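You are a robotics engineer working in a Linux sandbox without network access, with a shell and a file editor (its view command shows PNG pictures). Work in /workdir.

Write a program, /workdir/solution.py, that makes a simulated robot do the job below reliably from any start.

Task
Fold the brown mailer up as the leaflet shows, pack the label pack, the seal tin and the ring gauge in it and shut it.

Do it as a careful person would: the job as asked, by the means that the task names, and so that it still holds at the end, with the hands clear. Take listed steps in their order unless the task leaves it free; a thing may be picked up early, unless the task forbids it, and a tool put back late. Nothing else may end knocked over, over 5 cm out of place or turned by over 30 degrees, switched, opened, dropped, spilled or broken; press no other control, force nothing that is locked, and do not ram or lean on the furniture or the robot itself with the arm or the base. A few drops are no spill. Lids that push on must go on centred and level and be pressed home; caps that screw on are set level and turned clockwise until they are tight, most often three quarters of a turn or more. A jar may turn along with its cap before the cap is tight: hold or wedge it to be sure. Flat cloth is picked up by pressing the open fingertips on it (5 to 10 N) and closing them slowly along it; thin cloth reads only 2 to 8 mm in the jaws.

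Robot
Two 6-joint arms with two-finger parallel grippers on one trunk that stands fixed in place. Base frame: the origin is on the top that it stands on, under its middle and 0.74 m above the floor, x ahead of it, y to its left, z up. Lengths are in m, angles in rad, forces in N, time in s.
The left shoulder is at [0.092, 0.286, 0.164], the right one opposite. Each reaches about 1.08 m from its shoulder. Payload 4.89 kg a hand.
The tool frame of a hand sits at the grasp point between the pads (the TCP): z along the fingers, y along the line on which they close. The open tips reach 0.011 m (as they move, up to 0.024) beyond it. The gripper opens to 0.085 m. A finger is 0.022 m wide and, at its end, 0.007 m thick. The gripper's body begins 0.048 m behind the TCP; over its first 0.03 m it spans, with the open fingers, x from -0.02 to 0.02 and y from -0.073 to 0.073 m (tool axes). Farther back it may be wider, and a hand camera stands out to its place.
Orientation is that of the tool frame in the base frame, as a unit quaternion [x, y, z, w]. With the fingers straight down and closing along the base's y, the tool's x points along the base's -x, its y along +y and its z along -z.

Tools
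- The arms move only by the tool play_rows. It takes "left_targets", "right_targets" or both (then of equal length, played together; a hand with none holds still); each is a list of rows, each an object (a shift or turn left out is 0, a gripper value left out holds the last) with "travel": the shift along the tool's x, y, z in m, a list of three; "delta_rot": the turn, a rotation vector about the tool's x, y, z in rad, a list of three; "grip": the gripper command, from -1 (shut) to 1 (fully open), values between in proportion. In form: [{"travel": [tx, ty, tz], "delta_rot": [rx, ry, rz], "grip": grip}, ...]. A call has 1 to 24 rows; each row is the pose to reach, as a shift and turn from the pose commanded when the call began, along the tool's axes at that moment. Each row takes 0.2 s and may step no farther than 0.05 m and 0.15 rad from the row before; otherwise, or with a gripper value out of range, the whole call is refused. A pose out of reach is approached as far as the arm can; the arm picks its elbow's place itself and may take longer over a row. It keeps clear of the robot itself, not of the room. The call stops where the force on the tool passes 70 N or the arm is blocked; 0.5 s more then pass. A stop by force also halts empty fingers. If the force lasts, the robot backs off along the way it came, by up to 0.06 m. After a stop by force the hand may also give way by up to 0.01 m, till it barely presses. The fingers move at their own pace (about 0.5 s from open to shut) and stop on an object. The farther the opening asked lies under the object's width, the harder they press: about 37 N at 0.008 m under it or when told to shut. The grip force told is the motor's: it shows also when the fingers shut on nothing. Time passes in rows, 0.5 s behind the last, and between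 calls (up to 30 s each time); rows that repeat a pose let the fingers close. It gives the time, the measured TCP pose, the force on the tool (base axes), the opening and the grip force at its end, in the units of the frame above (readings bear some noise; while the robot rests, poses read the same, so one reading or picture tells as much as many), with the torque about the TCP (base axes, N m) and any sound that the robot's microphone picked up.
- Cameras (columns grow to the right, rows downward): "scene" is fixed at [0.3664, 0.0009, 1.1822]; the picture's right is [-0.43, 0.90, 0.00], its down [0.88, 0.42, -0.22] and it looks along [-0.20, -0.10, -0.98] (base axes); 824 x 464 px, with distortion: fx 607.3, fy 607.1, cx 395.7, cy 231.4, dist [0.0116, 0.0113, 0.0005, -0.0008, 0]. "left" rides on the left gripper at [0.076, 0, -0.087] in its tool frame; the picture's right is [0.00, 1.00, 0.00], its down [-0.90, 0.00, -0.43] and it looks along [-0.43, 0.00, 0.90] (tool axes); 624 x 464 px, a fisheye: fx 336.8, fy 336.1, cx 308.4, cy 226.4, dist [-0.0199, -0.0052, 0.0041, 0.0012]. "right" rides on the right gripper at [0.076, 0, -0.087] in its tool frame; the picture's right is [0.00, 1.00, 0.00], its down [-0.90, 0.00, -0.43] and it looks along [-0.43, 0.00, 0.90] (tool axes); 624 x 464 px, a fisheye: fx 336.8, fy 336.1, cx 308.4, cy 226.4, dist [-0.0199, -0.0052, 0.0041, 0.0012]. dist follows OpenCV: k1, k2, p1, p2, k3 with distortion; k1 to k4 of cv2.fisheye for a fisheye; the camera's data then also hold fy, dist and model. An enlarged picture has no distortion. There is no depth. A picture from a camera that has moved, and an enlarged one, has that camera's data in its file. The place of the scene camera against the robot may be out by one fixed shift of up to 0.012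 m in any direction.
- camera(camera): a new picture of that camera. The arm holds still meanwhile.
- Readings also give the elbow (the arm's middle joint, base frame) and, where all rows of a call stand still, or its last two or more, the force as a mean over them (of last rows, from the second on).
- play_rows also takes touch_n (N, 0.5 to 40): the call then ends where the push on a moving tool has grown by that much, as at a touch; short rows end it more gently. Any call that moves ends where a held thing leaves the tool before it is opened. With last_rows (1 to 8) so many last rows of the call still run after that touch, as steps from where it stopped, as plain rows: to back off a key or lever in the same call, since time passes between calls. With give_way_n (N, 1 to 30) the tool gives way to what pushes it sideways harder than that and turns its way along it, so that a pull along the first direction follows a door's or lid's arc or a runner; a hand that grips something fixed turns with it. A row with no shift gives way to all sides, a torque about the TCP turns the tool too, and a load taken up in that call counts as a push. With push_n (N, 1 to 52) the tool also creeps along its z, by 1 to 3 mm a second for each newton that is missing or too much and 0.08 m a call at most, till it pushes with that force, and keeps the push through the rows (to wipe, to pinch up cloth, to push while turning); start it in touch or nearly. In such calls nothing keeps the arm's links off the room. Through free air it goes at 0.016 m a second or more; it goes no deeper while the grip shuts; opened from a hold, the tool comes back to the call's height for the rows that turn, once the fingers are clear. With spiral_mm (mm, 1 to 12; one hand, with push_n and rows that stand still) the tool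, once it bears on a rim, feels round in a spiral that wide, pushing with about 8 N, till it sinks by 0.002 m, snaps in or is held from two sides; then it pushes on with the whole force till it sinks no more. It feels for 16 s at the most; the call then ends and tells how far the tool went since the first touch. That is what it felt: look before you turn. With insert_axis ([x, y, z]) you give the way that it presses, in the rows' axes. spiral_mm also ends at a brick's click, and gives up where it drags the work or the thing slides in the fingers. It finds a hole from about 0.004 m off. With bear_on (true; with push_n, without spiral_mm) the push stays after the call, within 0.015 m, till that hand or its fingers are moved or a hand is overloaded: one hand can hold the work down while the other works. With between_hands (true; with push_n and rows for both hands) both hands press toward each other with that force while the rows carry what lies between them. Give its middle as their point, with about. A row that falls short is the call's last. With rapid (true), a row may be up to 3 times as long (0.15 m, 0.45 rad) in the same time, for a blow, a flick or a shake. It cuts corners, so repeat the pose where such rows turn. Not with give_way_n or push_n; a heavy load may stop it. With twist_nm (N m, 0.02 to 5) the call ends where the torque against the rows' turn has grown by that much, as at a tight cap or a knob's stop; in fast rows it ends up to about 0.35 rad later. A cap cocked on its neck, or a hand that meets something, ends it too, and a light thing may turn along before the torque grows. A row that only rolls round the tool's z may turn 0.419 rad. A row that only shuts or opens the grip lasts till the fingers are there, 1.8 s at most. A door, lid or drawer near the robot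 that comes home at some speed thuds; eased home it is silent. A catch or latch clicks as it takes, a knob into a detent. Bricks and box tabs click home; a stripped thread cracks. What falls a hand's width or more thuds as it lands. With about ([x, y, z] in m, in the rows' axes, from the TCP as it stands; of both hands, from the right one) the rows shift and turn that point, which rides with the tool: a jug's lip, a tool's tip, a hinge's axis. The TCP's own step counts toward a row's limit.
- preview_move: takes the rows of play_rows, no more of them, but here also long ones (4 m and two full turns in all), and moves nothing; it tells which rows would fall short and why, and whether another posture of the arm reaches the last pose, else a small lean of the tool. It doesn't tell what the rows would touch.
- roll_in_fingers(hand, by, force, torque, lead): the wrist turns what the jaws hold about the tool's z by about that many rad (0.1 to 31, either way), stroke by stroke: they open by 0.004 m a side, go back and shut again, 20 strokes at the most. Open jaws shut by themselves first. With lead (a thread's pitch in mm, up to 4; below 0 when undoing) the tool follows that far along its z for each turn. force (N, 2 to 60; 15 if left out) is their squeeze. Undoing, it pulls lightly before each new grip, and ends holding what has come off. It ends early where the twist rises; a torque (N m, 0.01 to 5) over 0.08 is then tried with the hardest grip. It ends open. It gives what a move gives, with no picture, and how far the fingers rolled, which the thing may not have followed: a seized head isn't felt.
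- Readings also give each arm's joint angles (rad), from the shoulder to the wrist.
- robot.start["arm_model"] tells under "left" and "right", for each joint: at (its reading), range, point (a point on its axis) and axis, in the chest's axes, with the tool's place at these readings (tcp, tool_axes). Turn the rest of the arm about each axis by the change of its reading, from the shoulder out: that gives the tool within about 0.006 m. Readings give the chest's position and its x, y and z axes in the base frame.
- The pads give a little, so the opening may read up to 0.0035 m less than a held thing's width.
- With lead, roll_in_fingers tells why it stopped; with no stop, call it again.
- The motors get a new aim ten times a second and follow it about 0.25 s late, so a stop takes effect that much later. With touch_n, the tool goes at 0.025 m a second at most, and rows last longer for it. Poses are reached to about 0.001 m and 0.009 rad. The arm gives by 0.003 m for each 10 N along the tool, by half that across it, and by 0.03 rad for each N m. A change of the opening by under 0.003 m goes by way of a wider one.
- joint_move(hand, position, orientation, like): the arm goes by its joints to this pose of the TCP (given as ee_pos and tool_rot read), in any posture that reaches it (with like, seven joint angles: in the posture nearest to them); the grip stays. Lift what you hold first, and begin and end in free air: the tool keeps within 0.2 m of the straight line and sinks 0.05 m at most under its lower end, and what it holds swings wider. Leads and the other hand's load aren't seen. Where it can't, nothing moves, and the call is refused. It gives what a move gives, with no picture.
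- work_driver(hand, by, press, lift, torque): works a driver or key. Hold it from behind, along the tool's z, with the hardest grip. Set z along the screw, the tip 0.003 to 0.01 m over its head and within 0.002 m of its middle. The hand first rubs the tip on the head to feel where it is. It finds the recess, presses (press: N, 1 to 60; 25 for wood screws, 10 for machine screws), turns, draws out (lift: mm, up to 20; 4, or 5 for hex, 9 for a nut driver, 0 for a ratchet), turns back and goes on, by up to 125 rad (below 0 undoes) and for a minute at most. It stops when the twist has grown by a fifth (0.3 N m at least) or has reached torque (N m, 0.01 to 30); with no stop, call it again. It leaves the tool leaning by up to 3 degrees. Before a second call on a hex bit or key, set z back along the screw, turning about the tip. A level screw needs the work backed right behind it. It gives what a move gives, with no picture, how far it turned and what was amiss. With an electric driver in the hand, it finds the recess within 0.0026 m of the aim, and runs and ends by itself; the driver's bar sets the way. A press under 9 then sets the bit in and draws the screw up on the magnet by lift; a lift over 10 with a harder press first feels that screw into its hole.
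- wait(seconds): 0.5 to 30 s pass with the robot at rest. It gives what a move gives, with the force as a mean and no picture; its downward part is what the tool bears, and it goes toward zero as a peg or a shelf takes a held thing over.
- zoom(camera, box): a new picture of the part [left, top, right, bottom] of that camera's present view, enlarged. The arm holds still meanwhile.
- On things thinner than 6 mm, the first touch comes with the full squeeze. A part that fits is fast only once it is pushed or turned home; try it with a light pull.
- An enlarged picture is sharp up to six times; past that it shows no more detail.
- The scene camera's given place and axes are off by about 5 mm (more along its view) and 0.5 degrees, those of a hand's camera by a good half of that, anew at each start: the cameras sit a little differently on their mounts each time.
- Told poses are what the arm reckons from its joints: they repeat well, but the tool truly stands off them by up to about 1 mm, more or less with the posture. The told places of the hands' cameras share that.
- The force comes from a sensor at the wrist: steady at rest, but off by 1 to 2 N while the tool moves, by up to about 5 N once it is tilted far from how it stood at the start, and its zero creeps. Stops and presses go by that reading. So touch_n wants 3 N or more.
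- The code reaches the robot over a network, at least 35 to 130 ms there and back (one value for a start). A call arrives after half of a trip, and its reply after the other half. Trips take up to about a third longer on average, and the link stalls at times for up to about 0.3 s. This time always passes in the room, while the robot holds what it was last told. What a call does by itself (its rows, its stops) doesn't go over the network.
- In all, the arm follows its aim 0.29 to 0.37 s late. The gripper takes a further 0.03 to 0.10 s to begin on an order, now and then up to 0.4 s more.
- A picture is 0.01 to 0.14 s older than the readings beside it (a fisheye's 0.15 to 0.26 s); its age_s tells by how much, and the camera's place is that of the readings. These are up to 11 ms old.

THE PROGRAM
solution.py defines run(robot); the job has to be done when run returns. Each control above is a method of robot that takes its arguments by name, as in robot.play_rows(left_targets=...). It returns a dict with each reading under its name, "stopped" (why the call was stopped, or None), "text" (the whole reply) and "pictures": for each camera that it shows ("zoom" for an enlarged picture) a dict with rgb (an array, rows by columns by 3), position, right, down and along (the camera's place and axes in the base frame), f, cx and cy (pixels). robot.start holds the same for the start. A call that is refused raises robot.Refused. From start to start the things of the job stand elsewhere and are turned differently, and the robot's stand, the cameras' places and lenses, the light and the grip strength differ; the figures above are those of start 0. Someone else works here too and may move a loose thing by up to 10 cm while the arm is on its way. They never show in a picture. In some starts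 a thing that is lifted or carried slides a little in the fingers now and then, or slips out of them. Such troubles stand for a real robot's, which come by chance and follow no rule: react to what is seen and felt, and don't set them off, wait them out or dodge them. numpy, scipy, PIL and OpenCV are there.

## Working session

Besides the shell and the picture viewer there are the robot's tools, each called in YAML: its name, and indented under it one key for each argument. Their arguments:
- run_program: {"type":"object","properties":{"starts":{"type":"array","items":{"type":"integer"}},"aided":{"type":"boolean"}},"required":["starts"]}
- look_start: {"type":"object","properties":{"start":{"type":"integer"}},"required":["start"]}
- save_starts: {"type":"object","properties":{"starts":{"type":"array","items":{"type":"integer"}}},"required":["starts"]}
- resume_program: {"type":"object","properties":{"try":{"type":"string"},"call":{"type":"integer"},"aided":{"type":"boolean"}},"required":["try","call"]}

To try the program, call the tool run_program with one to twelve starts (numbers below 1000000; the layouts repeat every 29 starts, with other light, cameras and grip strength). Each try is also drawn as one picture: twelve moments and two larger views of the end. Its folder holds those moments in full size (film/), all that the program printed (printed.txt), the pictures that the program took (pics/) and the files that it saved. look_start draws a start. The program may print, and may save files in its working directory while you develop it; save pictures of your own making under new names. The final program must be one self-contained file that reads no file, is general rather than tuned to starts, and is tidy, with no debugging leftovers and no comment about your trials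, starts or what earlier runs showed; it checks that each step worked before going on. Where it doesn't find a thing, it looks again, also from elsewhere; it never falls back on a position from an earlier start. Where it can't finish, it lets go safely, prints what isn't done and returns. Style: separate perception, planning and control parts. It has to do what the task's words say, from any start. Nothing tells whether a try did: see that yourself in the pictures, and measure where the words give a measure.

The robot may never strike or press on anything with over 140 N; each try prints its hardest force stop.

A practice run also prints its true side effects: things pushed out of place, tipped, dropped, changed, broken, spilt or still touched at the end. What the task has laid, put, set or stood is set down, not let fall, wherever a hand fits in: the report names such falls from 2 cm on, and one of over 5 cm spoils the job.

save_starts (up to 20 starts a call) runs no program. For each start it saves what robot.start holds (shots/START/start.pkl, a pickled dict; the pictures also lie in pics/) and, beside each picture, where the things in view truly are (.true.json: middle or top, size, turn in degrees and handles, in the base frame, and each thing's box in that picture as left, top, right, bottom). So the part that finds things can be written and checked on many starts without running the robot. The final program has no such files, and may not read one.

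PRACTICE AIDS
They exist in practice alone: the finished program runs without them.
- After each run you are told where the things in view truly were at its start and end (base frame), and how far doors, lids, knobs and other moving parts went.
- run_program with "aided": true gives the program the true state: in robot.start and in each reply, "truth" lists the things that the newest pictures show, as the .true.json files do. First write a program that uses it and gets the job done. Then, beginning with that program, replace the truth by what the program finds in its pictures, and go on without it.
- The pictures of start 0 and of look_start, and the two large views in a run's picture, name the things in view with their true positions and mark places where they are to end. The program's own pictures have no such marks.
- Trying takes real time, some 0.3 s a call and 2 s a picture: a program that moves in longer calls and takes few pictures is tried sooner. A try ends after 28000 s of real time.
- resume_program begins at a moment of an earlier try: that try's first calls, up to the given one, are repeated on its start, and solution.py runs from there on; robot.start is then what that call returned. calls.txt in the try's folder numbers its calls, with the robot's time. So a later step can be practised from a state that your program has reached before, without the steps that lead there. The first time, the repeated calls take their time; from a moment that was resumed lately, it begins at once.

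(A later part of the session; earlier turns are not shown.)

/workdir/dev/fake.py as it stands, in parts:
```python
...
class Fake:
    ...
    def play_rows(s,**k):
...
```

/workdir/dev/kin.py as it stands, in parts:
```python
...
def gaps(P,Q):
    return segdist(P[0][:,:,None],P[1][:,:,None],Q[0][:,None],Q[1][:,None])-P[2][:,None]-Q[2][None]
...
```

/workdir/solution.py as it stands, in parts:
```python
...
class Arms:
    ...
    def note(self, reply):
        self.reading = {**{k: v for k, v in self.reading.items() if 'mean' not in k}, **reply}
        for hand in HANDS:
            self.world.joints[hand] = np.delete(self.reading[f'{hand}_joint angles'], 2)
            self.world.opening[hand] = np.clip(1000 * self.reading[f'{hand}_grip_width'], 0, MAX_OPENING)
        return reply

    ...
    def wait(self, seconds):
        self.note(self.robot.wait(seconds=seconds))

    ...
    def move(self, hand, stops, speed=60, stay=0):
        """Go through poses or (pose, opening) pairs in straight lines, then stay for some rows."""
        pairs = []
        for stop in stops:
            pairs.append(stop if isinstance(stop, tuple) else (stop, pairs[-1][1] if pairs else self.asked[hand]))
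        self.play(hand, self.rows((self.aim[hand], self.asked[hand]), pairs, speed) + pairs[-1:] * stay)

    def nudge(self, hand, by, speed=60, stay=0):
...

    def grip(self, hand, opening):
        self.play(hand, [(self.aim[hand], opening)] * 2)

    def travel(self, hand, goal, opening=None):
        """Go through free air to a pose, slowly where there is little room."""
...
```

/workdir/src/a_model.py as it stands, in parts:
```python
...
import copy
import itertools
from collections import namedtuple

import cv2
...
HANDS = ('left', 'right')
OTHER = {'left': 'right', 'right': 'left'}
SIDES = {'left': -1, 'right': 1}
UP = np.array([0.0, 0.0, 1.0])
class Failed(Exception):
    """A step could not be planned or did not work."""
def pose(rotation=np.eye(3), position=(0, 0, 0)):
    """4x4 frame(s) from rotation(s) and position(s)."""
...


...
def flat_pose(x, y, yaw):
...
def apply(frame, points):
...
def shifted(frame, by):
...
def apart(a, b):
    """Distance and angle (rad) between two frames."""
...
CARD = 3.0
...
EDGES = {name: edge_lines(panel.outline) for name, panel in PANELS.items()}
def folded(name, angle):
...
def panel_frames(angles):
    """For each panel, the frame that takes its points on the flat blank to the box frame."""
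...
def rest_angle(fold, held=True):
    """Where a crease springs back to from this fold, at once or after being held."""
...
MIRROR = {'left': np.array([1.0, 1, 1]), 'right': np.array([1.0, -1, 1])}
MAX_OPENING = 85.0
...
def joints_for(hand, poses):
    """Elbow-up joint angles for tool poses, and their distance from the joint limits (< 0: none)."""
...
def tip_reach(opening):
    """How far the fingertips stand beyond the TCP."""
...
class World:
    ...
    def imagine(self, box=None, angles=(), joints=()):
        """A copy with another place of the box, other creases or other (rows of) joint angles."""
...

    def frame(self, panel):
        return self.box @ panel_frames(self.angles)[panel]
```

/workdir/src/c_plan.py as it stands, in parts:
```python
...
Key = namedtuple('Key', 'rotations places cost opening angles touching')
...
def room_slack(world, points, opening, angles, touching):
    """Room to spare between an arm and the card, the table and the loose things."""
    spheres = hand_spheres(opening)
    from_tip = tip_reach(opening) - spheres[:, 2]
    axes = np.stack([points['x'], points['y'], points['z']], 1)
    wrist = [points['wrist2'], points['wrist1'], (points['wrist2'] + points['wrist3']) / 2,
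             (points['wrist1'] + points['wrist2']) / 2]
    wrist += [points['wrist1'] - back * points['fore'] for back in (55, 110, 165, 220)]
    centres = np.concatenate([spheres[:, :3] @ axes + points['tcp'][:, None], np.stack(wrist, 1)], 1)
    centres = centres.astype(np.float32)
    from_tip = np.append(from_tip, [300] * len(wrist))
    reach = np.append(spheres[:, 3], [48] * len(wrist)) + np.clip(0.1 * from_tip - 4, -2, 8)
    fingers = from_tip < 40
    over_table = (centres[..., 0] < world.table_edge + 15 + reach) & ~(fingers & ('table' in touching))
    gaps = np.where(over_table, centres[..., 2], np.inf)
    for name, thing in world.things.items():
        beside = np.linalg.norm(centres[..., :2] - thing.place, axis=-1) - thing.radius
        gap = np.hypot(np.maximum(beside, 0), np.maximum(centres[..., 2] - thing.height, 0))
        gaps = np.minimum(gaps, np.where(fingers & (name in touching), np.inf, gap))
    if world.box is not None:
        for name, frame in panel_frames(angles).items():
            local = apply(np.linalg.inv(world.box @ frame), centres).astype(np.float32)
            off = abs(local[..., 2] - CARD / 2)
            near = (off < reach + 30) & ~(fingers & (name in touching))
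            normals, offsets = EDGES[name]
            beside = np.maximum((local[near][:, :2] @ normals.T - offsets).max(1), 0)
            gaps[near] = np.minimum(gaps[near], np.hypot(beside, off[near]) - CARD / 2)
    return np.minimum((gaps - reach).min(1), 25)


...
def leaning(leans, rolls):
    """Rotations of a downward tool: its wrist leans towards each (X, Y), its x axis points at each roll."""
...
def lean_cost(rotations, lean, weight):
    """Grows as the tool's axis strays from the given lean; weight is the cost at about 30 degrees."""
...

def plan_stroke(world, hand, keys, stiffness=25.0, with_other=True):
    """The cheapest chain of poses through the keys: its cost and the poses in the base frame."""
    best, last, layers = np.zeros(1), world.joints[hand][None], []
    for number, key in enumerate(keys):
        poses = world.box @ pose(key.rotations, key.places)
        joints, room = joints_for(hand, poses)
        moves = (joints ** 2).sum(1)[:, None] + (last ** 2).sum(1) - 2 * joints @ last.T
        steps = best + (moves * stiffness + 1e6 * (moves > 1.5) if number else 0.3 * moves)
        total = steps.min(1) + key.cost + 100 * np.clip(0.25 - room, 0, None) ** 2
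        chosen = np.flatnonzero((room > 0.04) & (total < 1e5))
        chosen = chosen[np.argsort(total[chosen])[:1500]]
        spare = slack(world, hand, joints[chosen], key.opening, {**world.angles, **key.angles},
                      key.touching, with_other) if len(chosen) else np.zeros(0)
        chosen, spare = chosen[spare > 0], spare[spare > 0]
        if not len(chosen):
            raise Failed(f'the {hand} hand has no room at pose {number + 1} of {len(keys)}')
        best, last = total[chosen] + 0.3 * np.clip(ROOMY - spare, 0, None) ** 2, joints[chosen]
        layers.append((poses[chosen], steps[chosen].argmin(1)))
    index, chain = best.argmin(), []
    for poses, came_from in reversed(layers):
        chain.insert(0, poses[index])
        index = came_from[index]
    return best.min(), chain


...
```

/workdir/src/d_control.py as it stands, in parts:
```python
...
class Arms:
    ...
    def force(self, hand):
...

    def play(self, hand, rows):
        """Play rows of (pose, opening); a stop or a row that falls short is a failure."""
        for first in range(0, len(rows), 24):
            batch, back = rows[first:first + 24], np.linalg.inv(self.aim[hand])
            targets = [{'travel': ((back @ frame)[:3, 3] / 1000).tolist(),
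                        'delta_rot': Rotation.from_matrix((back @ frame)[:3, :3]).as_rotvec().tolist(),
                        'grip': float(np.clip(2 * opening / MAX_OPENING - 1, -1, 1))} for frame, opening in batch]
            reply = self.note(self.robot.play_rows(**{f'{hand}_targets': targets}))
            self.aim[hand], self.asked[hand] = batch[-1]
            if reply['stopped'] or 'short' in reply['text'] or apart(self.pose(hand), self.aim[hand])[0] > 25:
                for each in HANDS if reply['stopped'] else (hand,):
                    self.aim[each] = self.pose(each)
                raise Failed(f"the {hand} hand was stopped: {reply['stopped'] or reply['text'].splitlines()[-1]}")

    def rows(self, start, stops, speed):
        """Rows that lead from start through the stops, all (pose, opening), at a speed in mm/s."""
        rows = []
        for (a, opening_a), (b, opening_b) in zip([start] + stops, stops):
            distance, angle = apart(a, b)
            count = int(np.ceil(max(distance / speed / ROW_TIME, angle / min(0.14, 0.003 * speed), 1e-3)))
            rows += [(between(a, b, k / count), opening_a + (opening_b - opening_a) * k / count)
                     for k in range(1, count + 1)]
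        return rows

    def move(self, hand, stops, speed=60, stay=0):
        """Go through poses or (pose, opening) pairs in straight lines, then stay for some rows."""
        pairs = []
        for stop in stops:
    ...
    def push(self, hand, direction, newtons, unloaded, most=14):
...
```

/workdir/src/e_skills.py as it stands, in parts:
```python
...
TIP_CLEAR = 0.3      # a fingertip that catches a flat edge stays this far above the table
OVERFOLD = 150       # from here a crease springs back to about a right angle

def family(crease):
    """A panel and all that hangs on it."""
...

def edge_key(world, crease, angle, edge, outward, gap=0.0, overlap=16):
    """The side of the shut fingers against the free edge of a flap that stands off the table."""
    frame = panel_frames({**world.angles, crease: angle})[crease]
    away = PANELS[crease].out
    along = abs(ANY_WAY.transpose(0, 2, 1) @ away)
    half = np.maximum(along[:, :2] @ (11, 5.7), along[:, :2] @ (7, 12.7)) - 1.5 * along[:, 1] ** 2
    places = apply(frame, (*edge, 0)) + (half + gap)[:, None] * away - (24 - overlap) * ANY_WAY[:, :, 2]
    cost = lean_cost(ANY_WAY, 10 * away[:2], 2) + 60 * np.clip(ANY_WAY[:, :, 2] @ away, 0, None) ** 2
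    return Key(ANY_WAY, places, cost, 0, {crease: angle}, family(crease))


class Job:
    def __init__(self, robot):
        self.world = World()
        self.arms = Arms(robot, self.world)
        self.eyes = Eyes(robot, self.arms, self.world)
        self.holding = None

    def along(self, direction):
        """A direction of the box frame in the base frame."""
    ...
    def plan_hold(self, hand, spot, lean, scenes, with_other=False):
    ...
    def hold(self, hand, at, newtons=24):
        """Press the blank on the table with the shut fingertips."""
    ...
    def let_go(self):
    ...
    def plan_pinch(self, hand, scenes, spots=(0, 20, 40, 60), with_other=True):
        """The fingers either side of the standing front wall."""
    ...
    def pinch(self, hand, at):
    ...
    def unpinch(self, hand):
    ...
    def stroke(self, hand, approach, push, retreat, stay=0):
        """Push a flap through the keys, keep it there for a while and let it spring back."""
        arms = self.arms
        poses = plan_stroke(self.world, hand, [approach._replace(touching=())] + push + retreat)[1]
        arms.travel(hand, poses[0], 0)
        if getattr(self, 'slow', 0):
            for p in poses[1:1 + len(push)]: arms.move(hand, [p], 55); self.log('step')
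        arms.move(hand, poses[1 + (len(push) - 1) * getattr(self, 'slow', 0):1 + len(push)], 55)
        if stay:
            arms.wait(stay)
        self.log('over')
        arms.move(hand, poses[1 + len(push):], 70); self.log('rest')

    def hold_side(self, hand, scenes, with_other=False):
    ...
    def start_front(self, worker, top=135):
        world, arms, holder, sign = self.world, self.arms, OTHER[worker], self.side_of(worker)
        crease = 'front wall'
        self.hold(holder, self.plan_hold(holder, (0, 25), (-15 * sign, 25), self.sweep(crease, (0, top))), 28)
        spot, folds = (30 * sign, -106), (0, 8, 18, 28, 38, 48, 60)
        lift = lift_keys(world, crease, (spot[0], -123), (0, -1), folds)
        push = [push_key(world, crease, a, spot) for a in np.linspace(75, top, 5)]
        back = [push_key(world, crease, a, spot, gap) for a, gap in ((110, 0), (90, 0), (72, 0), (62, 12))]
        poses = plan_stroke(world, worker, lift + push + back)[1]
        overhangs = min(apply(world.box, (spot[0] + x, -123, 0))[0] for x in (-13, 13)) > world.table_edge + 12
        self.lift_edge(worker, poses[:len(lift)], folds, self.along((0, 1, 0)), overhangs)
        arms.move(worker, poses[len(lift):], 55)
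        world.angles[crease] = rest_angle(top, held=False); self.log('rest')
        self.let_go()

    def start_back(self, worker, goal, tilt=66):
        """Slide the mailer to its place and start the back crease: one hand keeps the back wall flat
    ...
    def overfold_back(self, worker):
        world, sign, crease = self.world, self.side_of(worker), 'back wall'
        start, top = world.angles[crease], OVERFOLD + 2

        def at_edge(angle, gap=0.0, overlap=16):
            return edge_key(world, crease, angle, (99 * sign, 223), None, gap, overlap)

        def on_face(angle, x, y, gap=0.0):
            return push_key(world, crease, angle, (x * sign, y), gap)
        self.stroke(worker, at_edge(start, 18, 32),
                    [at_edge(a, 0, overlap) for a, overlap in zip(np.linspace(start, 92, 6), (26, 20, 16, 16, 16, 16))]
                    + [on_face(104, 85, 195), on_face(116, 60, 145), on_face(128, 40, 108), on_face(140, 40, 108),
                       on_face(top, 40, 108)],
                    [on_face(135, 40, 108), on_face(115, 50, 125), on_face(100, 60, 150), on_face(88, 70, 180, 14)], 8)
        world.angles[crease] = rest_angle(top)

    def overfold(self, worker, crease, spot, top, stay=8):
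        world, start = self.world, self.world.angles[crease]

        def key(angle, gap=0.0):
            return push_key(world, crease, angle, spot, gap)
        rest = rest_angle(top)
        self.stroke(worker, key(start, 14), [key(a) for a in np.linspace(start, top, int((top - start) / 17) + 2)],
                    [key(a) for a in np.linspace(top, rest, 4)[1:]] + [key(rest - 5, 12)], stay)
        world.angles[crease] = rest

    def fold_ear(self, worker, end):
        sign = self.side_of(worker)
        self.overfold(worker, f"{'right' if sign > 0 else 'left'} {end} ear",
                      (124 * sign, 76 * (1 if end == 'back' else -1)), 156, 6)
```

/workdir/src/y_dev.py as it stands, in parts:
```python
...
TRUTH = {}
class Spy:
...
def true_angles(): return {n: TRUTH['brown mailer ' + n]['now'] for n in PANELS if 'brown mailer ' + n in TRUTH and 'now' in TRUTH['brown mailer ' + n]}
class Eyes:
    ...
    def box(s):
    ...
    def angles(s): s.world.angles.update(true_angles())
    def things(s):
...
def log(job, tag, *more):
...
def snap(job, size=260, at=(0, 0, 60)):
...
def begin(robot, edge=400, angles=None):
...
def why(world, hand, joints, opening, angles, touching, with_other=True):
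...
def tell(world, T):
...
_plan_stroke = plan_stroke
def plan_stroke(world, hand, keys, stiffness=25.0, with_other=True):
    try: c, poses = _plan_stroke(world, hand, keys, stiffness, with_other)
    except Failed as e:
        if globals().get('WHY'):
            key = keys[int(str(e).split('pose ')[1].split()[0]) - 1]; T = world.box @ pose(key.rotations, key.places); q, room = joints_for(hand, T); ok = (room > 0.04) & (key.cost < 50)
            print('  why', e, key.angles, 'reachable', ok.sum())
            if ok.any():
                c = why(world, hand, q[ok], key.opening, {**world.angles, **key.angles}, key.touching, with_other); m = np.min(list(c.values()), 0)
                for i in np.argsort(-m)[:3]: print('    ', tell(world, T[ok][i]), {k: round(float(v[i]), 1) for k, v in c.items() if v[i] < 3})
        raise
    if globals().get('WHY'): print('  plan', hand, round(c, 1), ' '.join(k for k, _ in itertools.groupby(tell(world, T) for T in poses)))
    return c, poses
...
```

View /workdir/view/a.png

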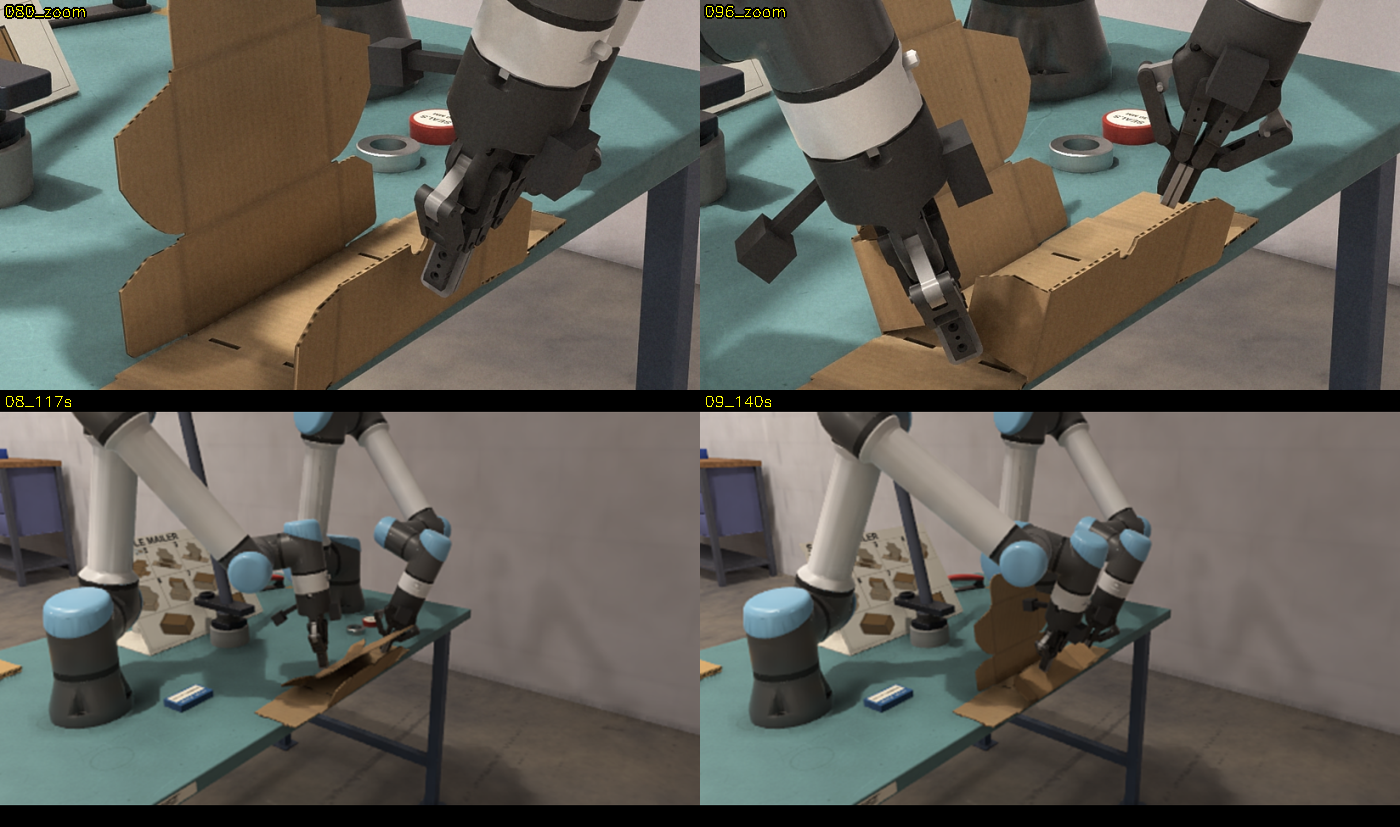

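```bash
cd /workdir
python3 - <<'E'
s=open('src/c_plan.py').read()
s=s.replace('''def plan_stroke(world, hand, keys, stiffness=25.0, with_other=True):
    """The cheapest chain of poses through the keys: its cost and the poses in the base frame."""
    best, last, layers = np.zeros(1), world.joints[hand][None], []
''','''def plan_stroke(world, hand, keys, with_other=True):
    """The cheapest smooth chain of poses through the keys: its cost and the poses in the base frame."""
    best, last, layers = np.zeros(1), world.joints[hand][None], []
''')
s=s.replace('''        steps = best + (moves * stiffness + 1e6 * (moves > 1.5) if number else 0.3 * moves)
''','''        if layers:
            alike = poses[:, :3, :3].reshape(-1, 9) @ layers[-1][0][:, :3, :3].reshape(-1, 9).T
            steps = best + 25 * moves + 1e6 * ((moves > 1.5) | (alike < 1 + 2 * np.cos(np.radians(19))))
        else:
            steps = best + 0.3 * moves
''')
open('src/c_plan.py','w').write(s)

s=open('src/a_model.py').read()
s=s.replace('''    def frame(self, panel):''','''    def tipped(self, crease, angle, angles=()):
        """A copy in which a panel still lies flat, and the floor is tipped up about the crease to it."""
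        return self.imagine(self.box @ folded(crease, -angle), {crease: angle, **dict(angles)})

    def frame(self, panel):''')
open('src/a_model.py','w').write(s)

s=open('src/e_skills.py').read()
s=s.replace("OVERFOLD = 150       #","OVERFOLD = 147       #")
s=s.replace("def edge_key(world, crease, angle, edge, outward, gap=0.0, overlap=16):","def edge_key(world, crease, angle, edge, gap=0.0, overlap=16):")
s=s.replace("(99 * sign, 223), None, gap","(99 * sign, 223), gap")
s=s.replace("for a in np.linspace(75, top, 5)]","for a in np.linspace(72, top, 6)]")
s=s.replace("start, top = world.angles[crease], OVERFOLD + 2","start, top = world.angles[crease], OVERFOLD")
s=s.replace('''        if getattr(self, 'slow', 0):
            for p in poses[1:1 + len(push)]: arms.move(hand, [p], 55); self.log('step')
        arms.move(hand, poses[1 + (len(push) - 1) * getattr(self, 'slow', 0):1 + len(push)], 55)
''','''        arms.move(hand, poses[1:len(push)], 55)
        arms.move(hand, [poses[len(push)]], 8)
''')
s=s.replace("on_face(140, 40, 108),","on_face(138, 40, 108),")
s=s.replace("int((top - start) / 17) + 2)","int((top - start) / 12) + 2)")
s=s.replace("[key(a) for a in np.linspace(top, rest, 4)[1:]]","[key(a) for a in np.linspace(top, rest, 5)[1:]]")
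s=s.replace("(124 * sign, 76 * (1 if end == 'back' else -1)), 156, 6)","(130 * sign, 69 * (1 if end == 'back' else -1)), 154, 6)")
s=s.replace('''class Job:''','''def roll_keys(world, side):
    """The half-open fingers raise a side wall, roll it over the ears and squeeze it upright.
    The leading finger pushes; the trailing one ends outside and keeps the outer wall up."""
    sign, outer = SIDES[side], f'{side} outer wall'
    rotations = leaning([(0, y) for y in range(-25, 1, 5)], (90, 270))
    cost, y = lean_cost(rotations, (0, -5), 3), -2

    def key(fold, roll, pad, height, opening, touching=family(outer) + (f'{side} front ear', f'{side} back ear')):
        tip = np.array([sign * (pad + opening / 2), y, height]) + np.outer(11 * abs(rotations[:, 2, 0]), UP)
        return Key(rotations, tip - tip_reach(opening) * rotations[:, :, 2], cost, opening, creases(fold, roll), touching)

    def creases(fold, roll):
        first = min(0.6 * roll, 90)
        return {outer: fold, f'{side} wall top': first, f'{side} inner wall': roll - first}

    def on_wall(fold, roll, along):
        x, _, z = apply(panel_frames(creases(fold, roll))[f'{side} inner wall'], (sign * (167.1 + along), y, 0))
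        return sign * x, z
    start, keys = world.angles[outer], []
    x, z = on_wall(start, 0, 64)
    keys.append(key(start, 0, x + 28, max(z - 36, 8), 64, ()))
    for fold, overlap in zip(np.linspace(start, 90, 7), (30, 24, 20, 18, 18, 18, 18)):
        x, z = on_wall(fold, 0, 64)
        keys.append(key(fold, 0, x + 12.5, z - overlap, 64))
    for roll, along, ahead in ((20, 45, 10), (40, 44, 6), (65, 45, 5), (90, 47, 3), (105, 47, 0)):
        x, z = on_wall(90, roll, along)
        keys.append(key(90, roll, x + ahead, z, 64))
    for roll, along in ((120, 45), (140, 41), (160, 38), (172, 37)):
        x, z = on_wall(90, roll, along)
        keys.append(key(90, roll, x, z, 95.5 - x))
    return keys + [key(90, 180, 85, 32, 9.8)]


class Job:''')
s+='''
    def park(self, hand):
        place = apply(self.world.box, (0, 0, 0)) * (1, 0, 0) + np.array([40, 400, 220]) * MIRROR[hand]
        rotations = leaning([(0, 0)], range(0, 360, 15))
        joints, room = joints_for(hand, pose(rotations, place))
        best = (abs(joints[:, 5] - np.clip(self.world.joints[hand][5], -1.5, 1.5)) + 9 * (room < 0.1)).argmin()
        self.arms.travel(hand, pose(rotations[best], place))

    def start_side(self, hand, side, tilt=56):
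        """Start a side wall's crease by tipping the box sideways on it."""
        world, arms, crease = self.world, self.arms, f'{side} outer wall'
        upright = world.imagine(angles={'front wall': max(world.angles['front wall'], 86)})
        tilts = np.linspace(0, tilt, 6)
        poses = self.plan_pinch(hand, [upright.tipped(crease, a) for a in tilts], (-60, -40, 40, 60))
        poses = [shifted(at, UP * a / 18) for at, a in zip(poses, tilts)]
        self.pinch(hand, poses[0])
        arms.move(hand, poses[1:], 60)
        arms.wait(4); self.log('tipped'); snap(self, 400)
        arms.move(hand, poses[-2::-1], 60)
        world.angles[crease] = rest_angle(tilt) - 4
        self.unpinch(hand); self.log('rest')

    def roll_side(self, worker, side):
        world, arms, holder, sign = self.world, self.arms, OTHER[worker], SIDES[side]
        keys = roll_keys(world, side)
        poses = plan_stroke(world, worker, keys, with_other=False)[1]
        swept = world.imagine(joints={worker: joints_for(worker, np.array(poses[-12:]))[0]})
        self.hold(holder, self.plan_hold(holder, (-38 * sign, 0), (-20 * sign, -10), [swept], True), 24)
        arms.travel(worker, poses[0], keys[0].opening)
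        stops = [(at, key.opening) for at, key in zip(poses, keys)]
        for stop in stops[1:]:
            arms.move(worker, [stop], 50); self.log('step')
            if stop is stops[-6] or stop is stops[-3]: snap(self)
        arms.grip(worker, 0); self.log('pinch', world.opening[worker])
        arms.nudge(worker, -3 * UP, 8, stay=2); self.log('down'); snap(self)
        arms.grip(worker, 26); self.log('open')
        world.angles.update(keys[-1].angles)
        arms.nudge(worker, -55 * arms.aim[worker][:3, 2], 100)
        self.let_go(); self.log('rest')
'''
open('src/e_skills.py','w').write(s)

s=open('src/y_dev.py').read()
s=s.replace("def plan_stroke(world, hand, keys, stiffness=25.0, with_other=True):","def plan_stroke(world, hand, keys, with_other=True):").replace("_plan_stroke(world, hand, keys, stiffness, with_other)","_plan_stroke(world, hand, keys, with_other)")
s+='''_plan_fixed = plan_fixed
def plan_fixed(hand, key, panel, scenes, with_other=True):
    try: c, poses = _plan_fixed(hand, key, panel, scenes, with_other)
    except Failed as e:
        if globals().get('WHY'):
            on = np.linalg.inv(panel_frames(scenes[0].angles)[panel]) @ pose(key.rotations, key.places)
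            for n, sc in enumerate(scenes):
                T = sc.frame(panel) @ on; q, room = joints_for(hand, T); ok = (room > 0.04) & (key.cost < 50)
                if not ok.any(): print('  scene', n, 'unreachable'); continue
                w = why(sc.imagine(joints={OTHER[hand]: np.atleast_2d(sc.joints[OTHER[hand]])[-1]}), hand, q[ok], key.opening, sc.angles, key.touching, with_other); m = np.min(list(w.values()), 0); i = m.argmax()
                print('  scene', n, (m > 0).sum(), tell(sc, T[ok][i]), {k: round(float(v[i]), 1) for k, v in w.items() if v[i] < 3})
        raise
    if globals().get('WHY'): print('  fixed', hand, panel, round(c, 1), tell(scenes[0], poses[0]), np.round(apply(np.linalg.inv(scenes[0].box) @ poses[0], (0, 0, 24))))
    return c, poses
import pickle, base64
def script(robot, steps, edge=400, stop=None):
    """steps: (name, function) pairs; STATE (embedded by dev/R) resumes at one of them"""
    fake, state = globals().get('FAKE'), globals().get('STATE')
    if state:
        state = pickle.loads(base64.b64decode(state)); job = Job(Spy(robot)); w, a = job.world, job.arms
        for k, v in state['truth'].items(): TRUTH.setdefault(k, v)
        w.box, w.angles, w.table_edge, a.aim, a.asked, job.holding = [state[k] for k in ('box', 'angles', 'edge', 'aim', 'asked', 'holding')]
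        job.eyes.things(); steps = steps[[n for n, _ in steps].index(state['name']):]
        if fake:
            for h in HANDS: robot.put(h, a.aim[h]); robot.state[h + '_grip_width'] = a.asked[h] / 1000
            a.note(robot.state)
    else: job = begin(robot, edge)
    w, a = job.world, job.arms
    def look():
        if not fake: job.eyes.box(); w.angles.update({n: v for n, v in true_angles().items() if 'brown mailer ' + n in a.robot.seen}); job.eyes.things()
    job.look = look
    try:
        for name, step in steps:
            if name == stop: break
            call = a.robot.n + (state['call'] if state else 0)
            if not fake: pickle.dump(dict(name=name, call=call, box=w.box, angles=w.angles, edge=w.table_edge, aim=a.aim, asked=a.asked, holding=job.holding, truth=TRUTH), open(f'state_{name}.pkl', 'wb'))
            print('== ', name, call); step(job)
    except Failed as e: print('FAILED', e)
    job.log('end')
'''
open('src/y_dev.py','w').write(s)
E
cat > dev/R <<'E'
#!/bin/bash
# R try stepname tail : build with the saved state of that step
cd /workdir; dev/B $3; f=$(find runs/$1* -name "state_$2.pkl" | head -1)
python3 -c "
import pickle,base64;d=open('$f','rb').read();print('call',pickle.loads(d)['call']);open('solution.py','a').write('STATE = %r\n'%base64.b64encode(d).decode())"
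E
chmod +x dev/R
cat > dev/r1.py <<'E'
def run(robot):
    script(robot, [
        ('front', lambda j: (j.start_front('right'), j.look())),
        ('back', lambda j: j.start_back('right', flat_pose(362, -11, 90))),
        ('overback', lambda j: (j.overfold_back('right'), j.look())),
        ('overfront', lambda j: (j.overfold('right', 'front wall', (-20, -106), OVERFOLD), j.look())),
        ('ears1', lambda j: (j.fold_ear('right', 'back'), j.look(), j.fold_ear('right', 'front'), j.look())),
        ('ears2', lambda j: (j.let_go(), j.hold_side('right', [j.world]), j.fold_ear('left', 'back'), j.look(), j.fold_ear('left', 'front'), j.let_go(), j.look(), snap(j))),
        ('tip1', lambda j: (j.park('left'), j.start_side('right', 'right'), j.look())),
        ('roll1', lambda j: (j.roll_side('left', 'right'), j.look())),
        ('tip2', lambda j: (j.park('right'), j.start_side('left', 'left'), j.look())),
        ('roll2', lambda j: (j.roll_side('right', 'left'), j.look())),
    ], stop=None)
E
dev/B dev/r1.py && dev/F 6
```

```text
==  front 2
  fixed left floor 1.1 (10,20|30) [-0. 25.  8.]
  plan right 23.1 (0,0|90) (0,-10|90) (0,-20|90) (0,-30|90) (-10,-40|75)
==  back 12
  fixed right front wall 0.7 (0,-23|0) [-60. -69.  31.]
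  fixed left floor 0.1 (20,10|45) [ 55. 104.   8.]
  fixed left floor 0.3 (10,-20|30) [182.   0.   5.]
==  overback 31
  plan right 22.8 (-10,0|165) (-10,10|165) (-10,10|150) (0,10|150) (0,10|135) (0,10|120) (0,20|120)
==  overfront 39
  plan right 10.6 (-10,-40|75) (0,-30|90) (0,-20|90)
==  ears1 44
  why the right hand has no room at pose 9 of 20 {'left back ear': np.float64(82.92307692307693)} reachable 2902
     (-40,-10|105) {}
     (-40,-10|-75) {}
     (-30,-30|-45) {}
FAILED the right hand has no room at pose 9 of 20
cpu 13.3
```

```bash
cd /workdir && python3 - <<'E'
s=open('src/c_plan.py').read()
a=s.index("    if world.box is not None:\n        for name, frame in panel_frames");b=s.index("    return np.minimum((gaps - reach)")
s=s[:a]+'''    if world.box is not None:
        limit = (reach + 27).astype(np.float32)
        for name, frame in panel_frames(angles).items():
            back = np.linalg.inv(world.box @ frame).astype(np.float32)
            off = abs(centres @ back[2, :3] + (back[2, 3] - np.float32(CARD / 2)))
            near = np.nonzero((off < limit) & ~(fingers & (name in touching)))
            normals, offsets = EDGES[name]
            beside = (normals @ back[:2, :3] @ centres[near].T + (normals @ back[:2, 3] - offsets)[:, None]).max(0)
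            gaps[near] = np.minimum(gaps[near], np.hypot(np.maximum(beside, 0), off[near]) - CARD / 2)
'''+s[b:]
s=s.replace('''        chosen = chosen[np.argsort(total[chosen])[:1500]]
''','')
s=s.replace("chosen = np.flatnonzero((room > 0.04) & (total < 1e5))","chosen = np.flatnonzero((room > 0.04) & (total < 1e5) & (key.cost < 30))")
open('src/c_plan.py','w').write(s)
E
dev/B dev/r1.py && dev/F 6
```

```text
==  front 2
  fixed left floor 1.1 (10,20|30) [-0. 25.  8.]
  plan right 23.1 (0,0|90) (0,-10|90) (0,-20|90) (0,-30|90) (-10,-40|75)
==  back 12
  fixed right front wall 0.7 (0,-23|0) [-60. -69.  31.]
  fixed left floor 0.1 (20,10|45) [ 55. 104.   8.]
  fixed left floor 0.3 (10,-20|30) [182.   0.   5.]
==  overback 31
  plan right 22.8 (-10,0|165) (-10,10|165) (-10,10|150) (0,10|150) (0,10|135) (0,10|120) (0,20|120)
==  overfront 39
  plan right 10.6 (-10,-40|75) (0,-30|90) (0,-20|90)
==  ears1 44
  plan right 73.1 (-40,-10|165) (-50,-10|150) (-40,-10|165) (-30,-10|180) (-30,-10|-165) (-20,-10|-150) (-20,-10|-135) (-20,-20|-135)
  plan right 31.6 (-30,-20|120) (-30,-10|120) (-30,0|120) (-40,0|120)
==  ears2 55
  fixed right floor 0.2 (-10,-20|120) [-182.   -0.    7.]
  plan left 72.0 (40,-10|0) (50,-10|15) (40,-10|0) (30,-10|-15) (20,-10|-30) (20,-10|-45) (20,-20|-45)
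  plan left 31.8 (30,-20|60) (30,-10|60) (30,0|60) (40,0|60)
==  tip1 72
  fixed right front wall 0.3 (-10,-2|180) [-40. -58.  33.]
==  roll1 82
  plan left 31.5 (0,-10|90) (0,-5|90) (0,-10|90) (0,-15|90) (0,-20|90)
  fixed right floor 7.0 (-10,-10|-135) [-38.   0.   6.]
==  tip2 112
  fixed left front wall 0.9 (10,-2|0) [ 40. -58.  33.]
==  roll2 122
  plan right 32.1 (0,-10|90) (0,-5|90) (0,-10|90) (0,-15|90) (0,-20|90)
  scene 0 0 (0,-10|-45) {'other': 1.1, 'fw': -0.8}
FAILED the left hand has no room at the floor
cpu 19.2
```

```bash
cd /workdir && python3 - <<'E'
s=open('src/e_skills.py').read()
a=s.index('    def start_side(')
s=s[:a]+'''    def plan_side(self, worker, side):
        world = self.world
        started = world.imagine(angles={f'{side} outer wall': rest_angle(SIDE_TILT) - 4})
        keys = roll_keys(started, side)
        return keys, plan_stroke(started, worker, keys, with_other=False)[1]

    def start_side(self, hand, side):
        """Start a side wall's crease by tipping the box sideways on it."""
        world, arms, crease, sign = self.world, self.arms, f'{side} outer wall', SIDES[side]
        keys, rolled = self.plan_side(OTHER[hand], side)
        upright = world.imagine(angles={'front wall': max(world.angles['front wall'], 88)})
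        swept = upright.imagine(joints={OTHER[hand]: joints_for(OTHER[hand], np.array(rolled[-12:]))[0]})
        tilts = np.linspace(0, SIDE_TILT, 6)
        poses = self.plan_pinch(hand, [swept] + [upright.tipped(crease, a) for a in tilts], (30, 45, 60))[1:]
        poses = [shifted(at, UP * a / 18) for at, a in zip(poses, tilts)]
        self.pinch(hand, poses[0])
        unloaded = arms.force(hand)
        arms.move(hand, poses[1:], 60)
        arms.wait(4); self.log('tipped'); snap(self, 400)
        arms.move(hand, poses[-2::-1], 60)
        arms.push(hand, -UP, 10, unloaded)
        world.angles.update(upright.angles)
        world.angles[crease] = rest_angle(SIDE_TILT) - 4; self.log('rest')

    def roll_side(self, worker, side):
        world, arms, holder, sign = self.world, self.arms, OTHER[worker], SIDES[side]
        keys, poses = self.plan_side(worker, side)
        arms.travel(worker, poses[0], keys[0].opening)
        stops = [(at, key.opening) for at, key in zip(poses, keys)]
        for stop in stops[1:]:
            arms.move(worker, [stop], 50); self.log('step')
            if stop is stops[-6] or stop is stops[-3]: snap(self)
        arms.grip(worker, 0); self.log('pinch', world.opening[worker])
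        arms.nudge(worker, -3 * UP, 8, stay=2); self.log('down'); snap(self)
        arms.grip(worker, 26); self.log('open')
        world.angles.update(keys[-1].angles)
        arms.nudge(worker, -55 * arms.aim[worker][:3, 2], 100)
        self.unpinch(holder); self.log('rest')
'''
s=s.replace("OVERFOLD = 147","SIDE_TILT = 56\nOVERFOLD = 147")
open('src/e_skills.py','w').write(s)
E
dev/B dev/r1.py && dev/F 6 | tail -11
```

```text
==  tip1 72
  plan left 31.5 (0,-10|90) (0,-5|90) (0,-10|90) (0,-15|90) (0,-20|90)
  fixed right front wall 0.7 (-20,-2|180) [-30. -58.  33.]
==  roll1 80
  plan left 31.5 (0,-10|90) (0,-5|90) (0,-10|90) (0,-15|90) (0,-20|90)
==  tip2 107
  plan right 31.9 (0,-10|90) (0,-5|90) (0,-10|90) (0,-15|90) (0,-20|90)
  fixed left front wall 1.4 (20,-2|0) [ 30. -58.  33.]
==  roll2 116
  plan right 31.9 (0,-10|90) (0,-5|90) (0,-10|90) (0,-15|90) (0,-20|90)
cpu 19.2
```

run_program:
  starts: [6]
  aided: true

```text
start 6: the program ran to its end; ended at 294 s after 109 calls; force stops 0; side effects: sample mailer front is still touched; sample mailer right side is still touched; sample mailer right inner is still touched; picture: runs/029_start6/film.png
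truly, at the start (base frame, m): brown mailer middle [0.318, -0.011, 0.002], turned 90.0 degrees; label pack middle [0.184, -0.286, 0.008], turned 92.0 degrees; brown mailer inside top [0.314, -0.011, 0.003], turned 90.0 degrees; seal tin middle [0.226, 0.336, 0.008], turned 178.0 degrees; ring gauge middle [0.229, 0.253, 0.008], turned -176.0 degrees; brown mailer left front ear middle [0.406, -0.127, 0.002], turned to -0.0 degrees (shut 90.0, open 0.0); brown mailer front wall middle [0.408, -0.012, 0.002], turned to -0.0 degrees (shut 90.0, open 0.0); brown mailer left wall top middle [0.317, -0.175, 0.002], turned to 0.0 degrees (shut 90.0, open 0.0); brown mailer left outer wall middle [0.317, -0.138, 0.002], turned to -0.0 degrees (shut 90.0, open 0.0); brown mailer left inner wall middle [0.317, -0.211, 0.002], turned to 0.0 degrees (shut 90.0, open 0.0); brown mailer right front ear middle [0.408, 0.103, 0.002], turned to -0.0 degrees (shut 90.0, open 0.0); brown mailer right inner wall middle [0.32, 0.189, 0.002], turned to 0.0 degrees (shut 90.0, open 0.0); brown mailer left back ear middle [0.229, -0.126, 0.002], turned to 0.0 degrees (shut 90.0, open 0.0); brown mailer right wall top middle [0.319, 0.153, 0.002], turned to 0.0 degrees (shut 90.0, open 0.0); brown mailer right outer wall middle [0.319, 0.116, 0.002], turned to -0.0 degrees (shut 90.0, open 0.0); brown mailer back wall middle [0.228, -0.01, 0.002], turned to -0.0 degrees (shut 90.0, open 0.0)
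truly, at the end (base frame, m): brown mailer middle [0.371, -0.01, 0.003], turned 90.0 degrees; label pack middle [0.184, -0.286, 0.008], turned 92.0 degrees; brown mailer inside top [0.368, -0.01, 0.005], turned 90.0 degrees; seal tin middle [0.226, 0.336, 0.008], turned 178.0 degrees; ring gauge middle [0.229, 0.253, 0.008], turned -176.0 degrees; brown mailer right wall top middle [0.375, 0.081, 0.072], turned to 43.0 degrees (shut 90.0, open 0.0); brown mailer right inner wall middle [0.374, 0.055, 0.051], turned to 92.9 degrees (shut 90.0, open 0.0); brown mailer right outer wall middle [0.373, 0.083, 0.037], turned to 89.9 degrees (shut 90.0, open 0.0); brown mailer right front ear middle [0.404, 0.079, 0.033], turned to 91.1 degrees (shut 90.0, open 0.0); brown mailer front wall middle [0.429, -0.01, 0.033], turned to 90.7 degrees (shut 90.0, open 0.0); brown mailer right back ear middle [0.331, 0.079, 0.043], turned to 92.4 degrees (shut 90.0, open 0.0); brown mailer left front ear middle [0.404, -0.1, 0.033], turned to 90.8 degrees (shut 90.0, open 0.0); brown mailer back wall middle [0.306, -0.01, 0.038], turned to 71.5 degrees (shut 90.0, open 0.0); brown mailer left back ear middle [0.33, -0.101, 0.043], turned to 88.3 degrees (shut 90.0, open 0.0); brown mailer right lid wing middle [0.283, 0.097, 0.123], turned to 0.6 degrees (shut 90.0, open 0.0); brown mailer left outer wall middle [0.371, -0.137, 0.003], turned to 0.2 degrees (shut 90.0, open 0.0)
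truly, parts that move: brown mailer left front ear turns from 90 (shut) to 0 (open) degrees: -0 at the start, -15.8 to 154.3 on the way, 90.8 at the end; brown mailer front wall turns from 90 (shut) to 0 (open) degrees: -0 at the start, -0 to 143.6 on the way, 90.7 at the end; brown mailer left wall top turns from 90 (shut) to 0 (open) degrees: 0 at the start, -1.1 to 0 on the way, -1 at the end; brown mailer left outer wall turns from 90 (shut) to 0 (open) degrees: -0 at the start, -0.1 to 0.2 on the way, 0.2 at the end; brown mailer left inner wall turns from 90 (shut) to 0 (open) degrees: 0 at the start, 0 to 1.3 on the way, 0.9 at the end; brown mailer right front ear turns from 90 (shut) to 0 (open) degrees: -0 at the start, -15.8 to 154.3 on the way, 91.1 at the end; brown mailer right inner wall turns from 90 (shut) to 0 (open) degrees: 0 at the start, 0 to 92.9 on the way, 92.9 at the end; brown mailer left back ear turns from 90 (shut) to 0 (open) degrees: 0 at the start, -11.8 to 150.1 on the way, 88.3 at the end
ont 2
10 20s table [-0. -0. -9.] [ -30.  -142.7   11.8] F [4,3,28] [0,0,0] 
12 25s edge 4.5 [ -30.1 -134.1   -7.5] F [4,3,28] [-2,-12,0] 
13 27s lifted F [4,4,28] [0,-5,2] fw=58
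14 32s rest F [4,4,27] [-1,-2,0] fw=64
==  back 15
18 41s pinch 3.1 F [0,0,0] [-1,-1,0] 
19 43s slid F [0,0,0] [-1,-1,-1] 
26 60s tipped F [2,4,29] [-2,-2,0] fw=45 bw=65 box [ 0 33 53] 0 66
31 68s down F [-1,0,0] [-1,-1,1] fw=64 bw=29
38 79s rest F [1,8,30] [-1,-1,-1] 
==  overback 38
45 112s over F [0,2,28] [1,4,6] bw=142 lbe=-12 rbe=-12 box [ 1 -5  2] 1 0
46 114s rest F [0,2,28] [0,1,1] bw=82 lbe=-1 rbe=-1 box [ 1 -5  2] 1 0
==  overfront 46
51 140s over F [0,2,28] [0,-5,5] fw=144 lfe=-16 rfe=-16
52 143s rest F [0,2,28] [-1,-1,-1] fw=85 lfe=-4 rfe=-4
==  ears1 52
57 166s over F [0,1,28] [-2,-1,-1] bw=73 lbe=150
58 168s rest F [1,1,29] [-1,-1,0] lbe=88
63 190s over F [0,1,28] [-2,1,0] fw=80 lfe=154
64 192s rest F [0,1,28] [-2,1,0] lfe=91
==  ears2 64
74 222s over F [1,-1,1] [-3,3,28] bw=72 rbe=158 box [ 1 -4  2] -1 0
75 224s rest F [0,0,0] [-3,3,27] rbe=94 box [ 1 -4  2] -1 0
79 245s over F [0,1,1] [-3,3,28] rfe=154
80 247s rest F [-1,1,1] [-3,3,28] rfe=91
==  tip1 82
86 258s pinch 2.9 F [0,0,0] [-1,1,1] fw=88
88 267s tipped F [0,0,0] [0,1,1] row=52 box [41 -1 84] 0 56
93 274s rest F [0,0,0] [-1,-1,11] fw=92 box [-1 -2  4] 0 5
==  roll1 93
95 279s step F [5,1,3] [-1,0,12] row=26 box [0 0 4] 0 5
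96 280s step F [1,0,0] [-3,0,12] row=36 rwt=2 riw=2 box [0 1 4] 0 5
97 281s step F [1,0,0] [-1,0,12] row=44 rwt=4 riw=4 box [0 1 4] 0 5
98 282s step F [1,0,1] [-2,1,12] row=52 rwt=7 riw=6 box [0 1 4] 0 5
99 284s step F [1,0,0] [-1,0,11] row=62 box [0 1 4] 0 5
100 285s step F [1,0,0] [-1,1,12] row=74 box [0 1 4] 0 5
101 286s step F [1,0,0] [-2,0,12] row=85 box [0 1 4] 0 5
102 287s step F [2,0,0] [-1,0,10] row=90 rwt=11 riw=9 box [0 1 4] 0 5
103 289s step F [2,0,1] [-2,0,10] rwt=27 riw=13 box [0 1 4] 0 5
104 290s step F [2,1,2] [-2,0,10] rbe=95 rwt=49 box [0 1 4] 0 5
105 291s step F [1,1,3] [-2,-1,10] rbe=100 rwt=64 riw=24 box [0 1 4] 0 5
106 292s step F [0,0,4] [-1,0,13] rwt=59 riw=44 box [0 1 4] 0 4
108 293s step F [0,0,3] [-2,0,13] rbe=94 rwt=51 riw=71 box [0 1 3] 0 4
  # 109 play_rows stopped in row 2 (left hand): the held thing left the tool; the commanded pose is now the measured one
FAILED the left hand was stopped: stopped in row 2 (left hand): the held thing left the tool; the commanded pose is now the measured one
109 294s end F [-1,1,3] [-1,1,2] fw=91 rwt=43 riw=93 box [0 1 3] 0 3
```

```bash
cd /workdir
python3 - <<'E'
s=open('src/d_control.py').read()
a=s.index('    def play(');b=s.index('    def rows(')
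s=s[:a]+'''    def play(self, hand, rows):
        """Play rows of (pose, opening). A force stop or a row that falls short is a failure; card that
        slides off the fingers ends a call too, and then the rest is played (grips are checked elsewhere)."""
        while rows:
            batch, back = rows[:24], np.linalg.inv(self.aim[hand])
            targets = [{'travel': ((back @ frame)[:3, 3] / 1000).tolist(),
                        'delta_rot': Rotation.from_matrix((back @ frame)[:3, :3]).as_rotvec().tolist(),
                        'grip': float(np.clip(2 * opening / MAX_OPENING - 1, -1, 1))} for frame, opening in batch]
            reply = self.note(self.robot.play_rows(**{f'{hand}_targets': targets}))
            self.aim[hand], self.asked[hand] = batch[-1]
            stopped, other = reply['stopped'], OTHER[hand]
            if stopped:
                kept, self.aim = self.aim[other], {each: self.pose(each) for each in HANDS}
                row = re.search(r'row (\\d+)', stopped)
                if 'held thing' not in stopped:
                    raise Failed(f'the {hand} hand was stopped: {stopped}')
                if apart(kept, self.aim[other])[0] > 1:
                    self.move(other, [kept], 10)
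                done = int(row[1]) if row else len(batch)
                rows = self.rows((self.aim[hand], batch[done - 1][1]), [batch[done - 1]], 60) + rows[done:]
            elif 'short' in reply['text'] or apart(self.pose(hand), self.aim[hand])[0] > 25:
                self.aim[hand] = self.pose(hand)
                raise Failed(f'the {hand} arm fell short of its way')
            else:
                rows = rows[24:]

'''+s[b:]
open('src/d_control.py','w').write(s)
s=open('src/a_model.py').read().replace("import itertools\n","import itertools\nimport re\n");open('src/a_model.py','w').write(s)
s=open('src/e_skills.py').read()
s=s.replace("        arms.push(hand, -UP, 10, unloaded)\n","").replace("        self.pinch(hand, poses[0])\n        unloaded = arms.force(hand)\n","        self.pinch(hand, poses[0])\n")
s=s.replace('''        for stop in stops[1:]:
''','''        arms.move(worker, stops[1:-7], 50)
        for stop in stops[-7:]:
''')
open('src/e_skills.py','w').write(s)
E
dev/R 029 tip1 dev/r1.py
```

```text
call 82
```

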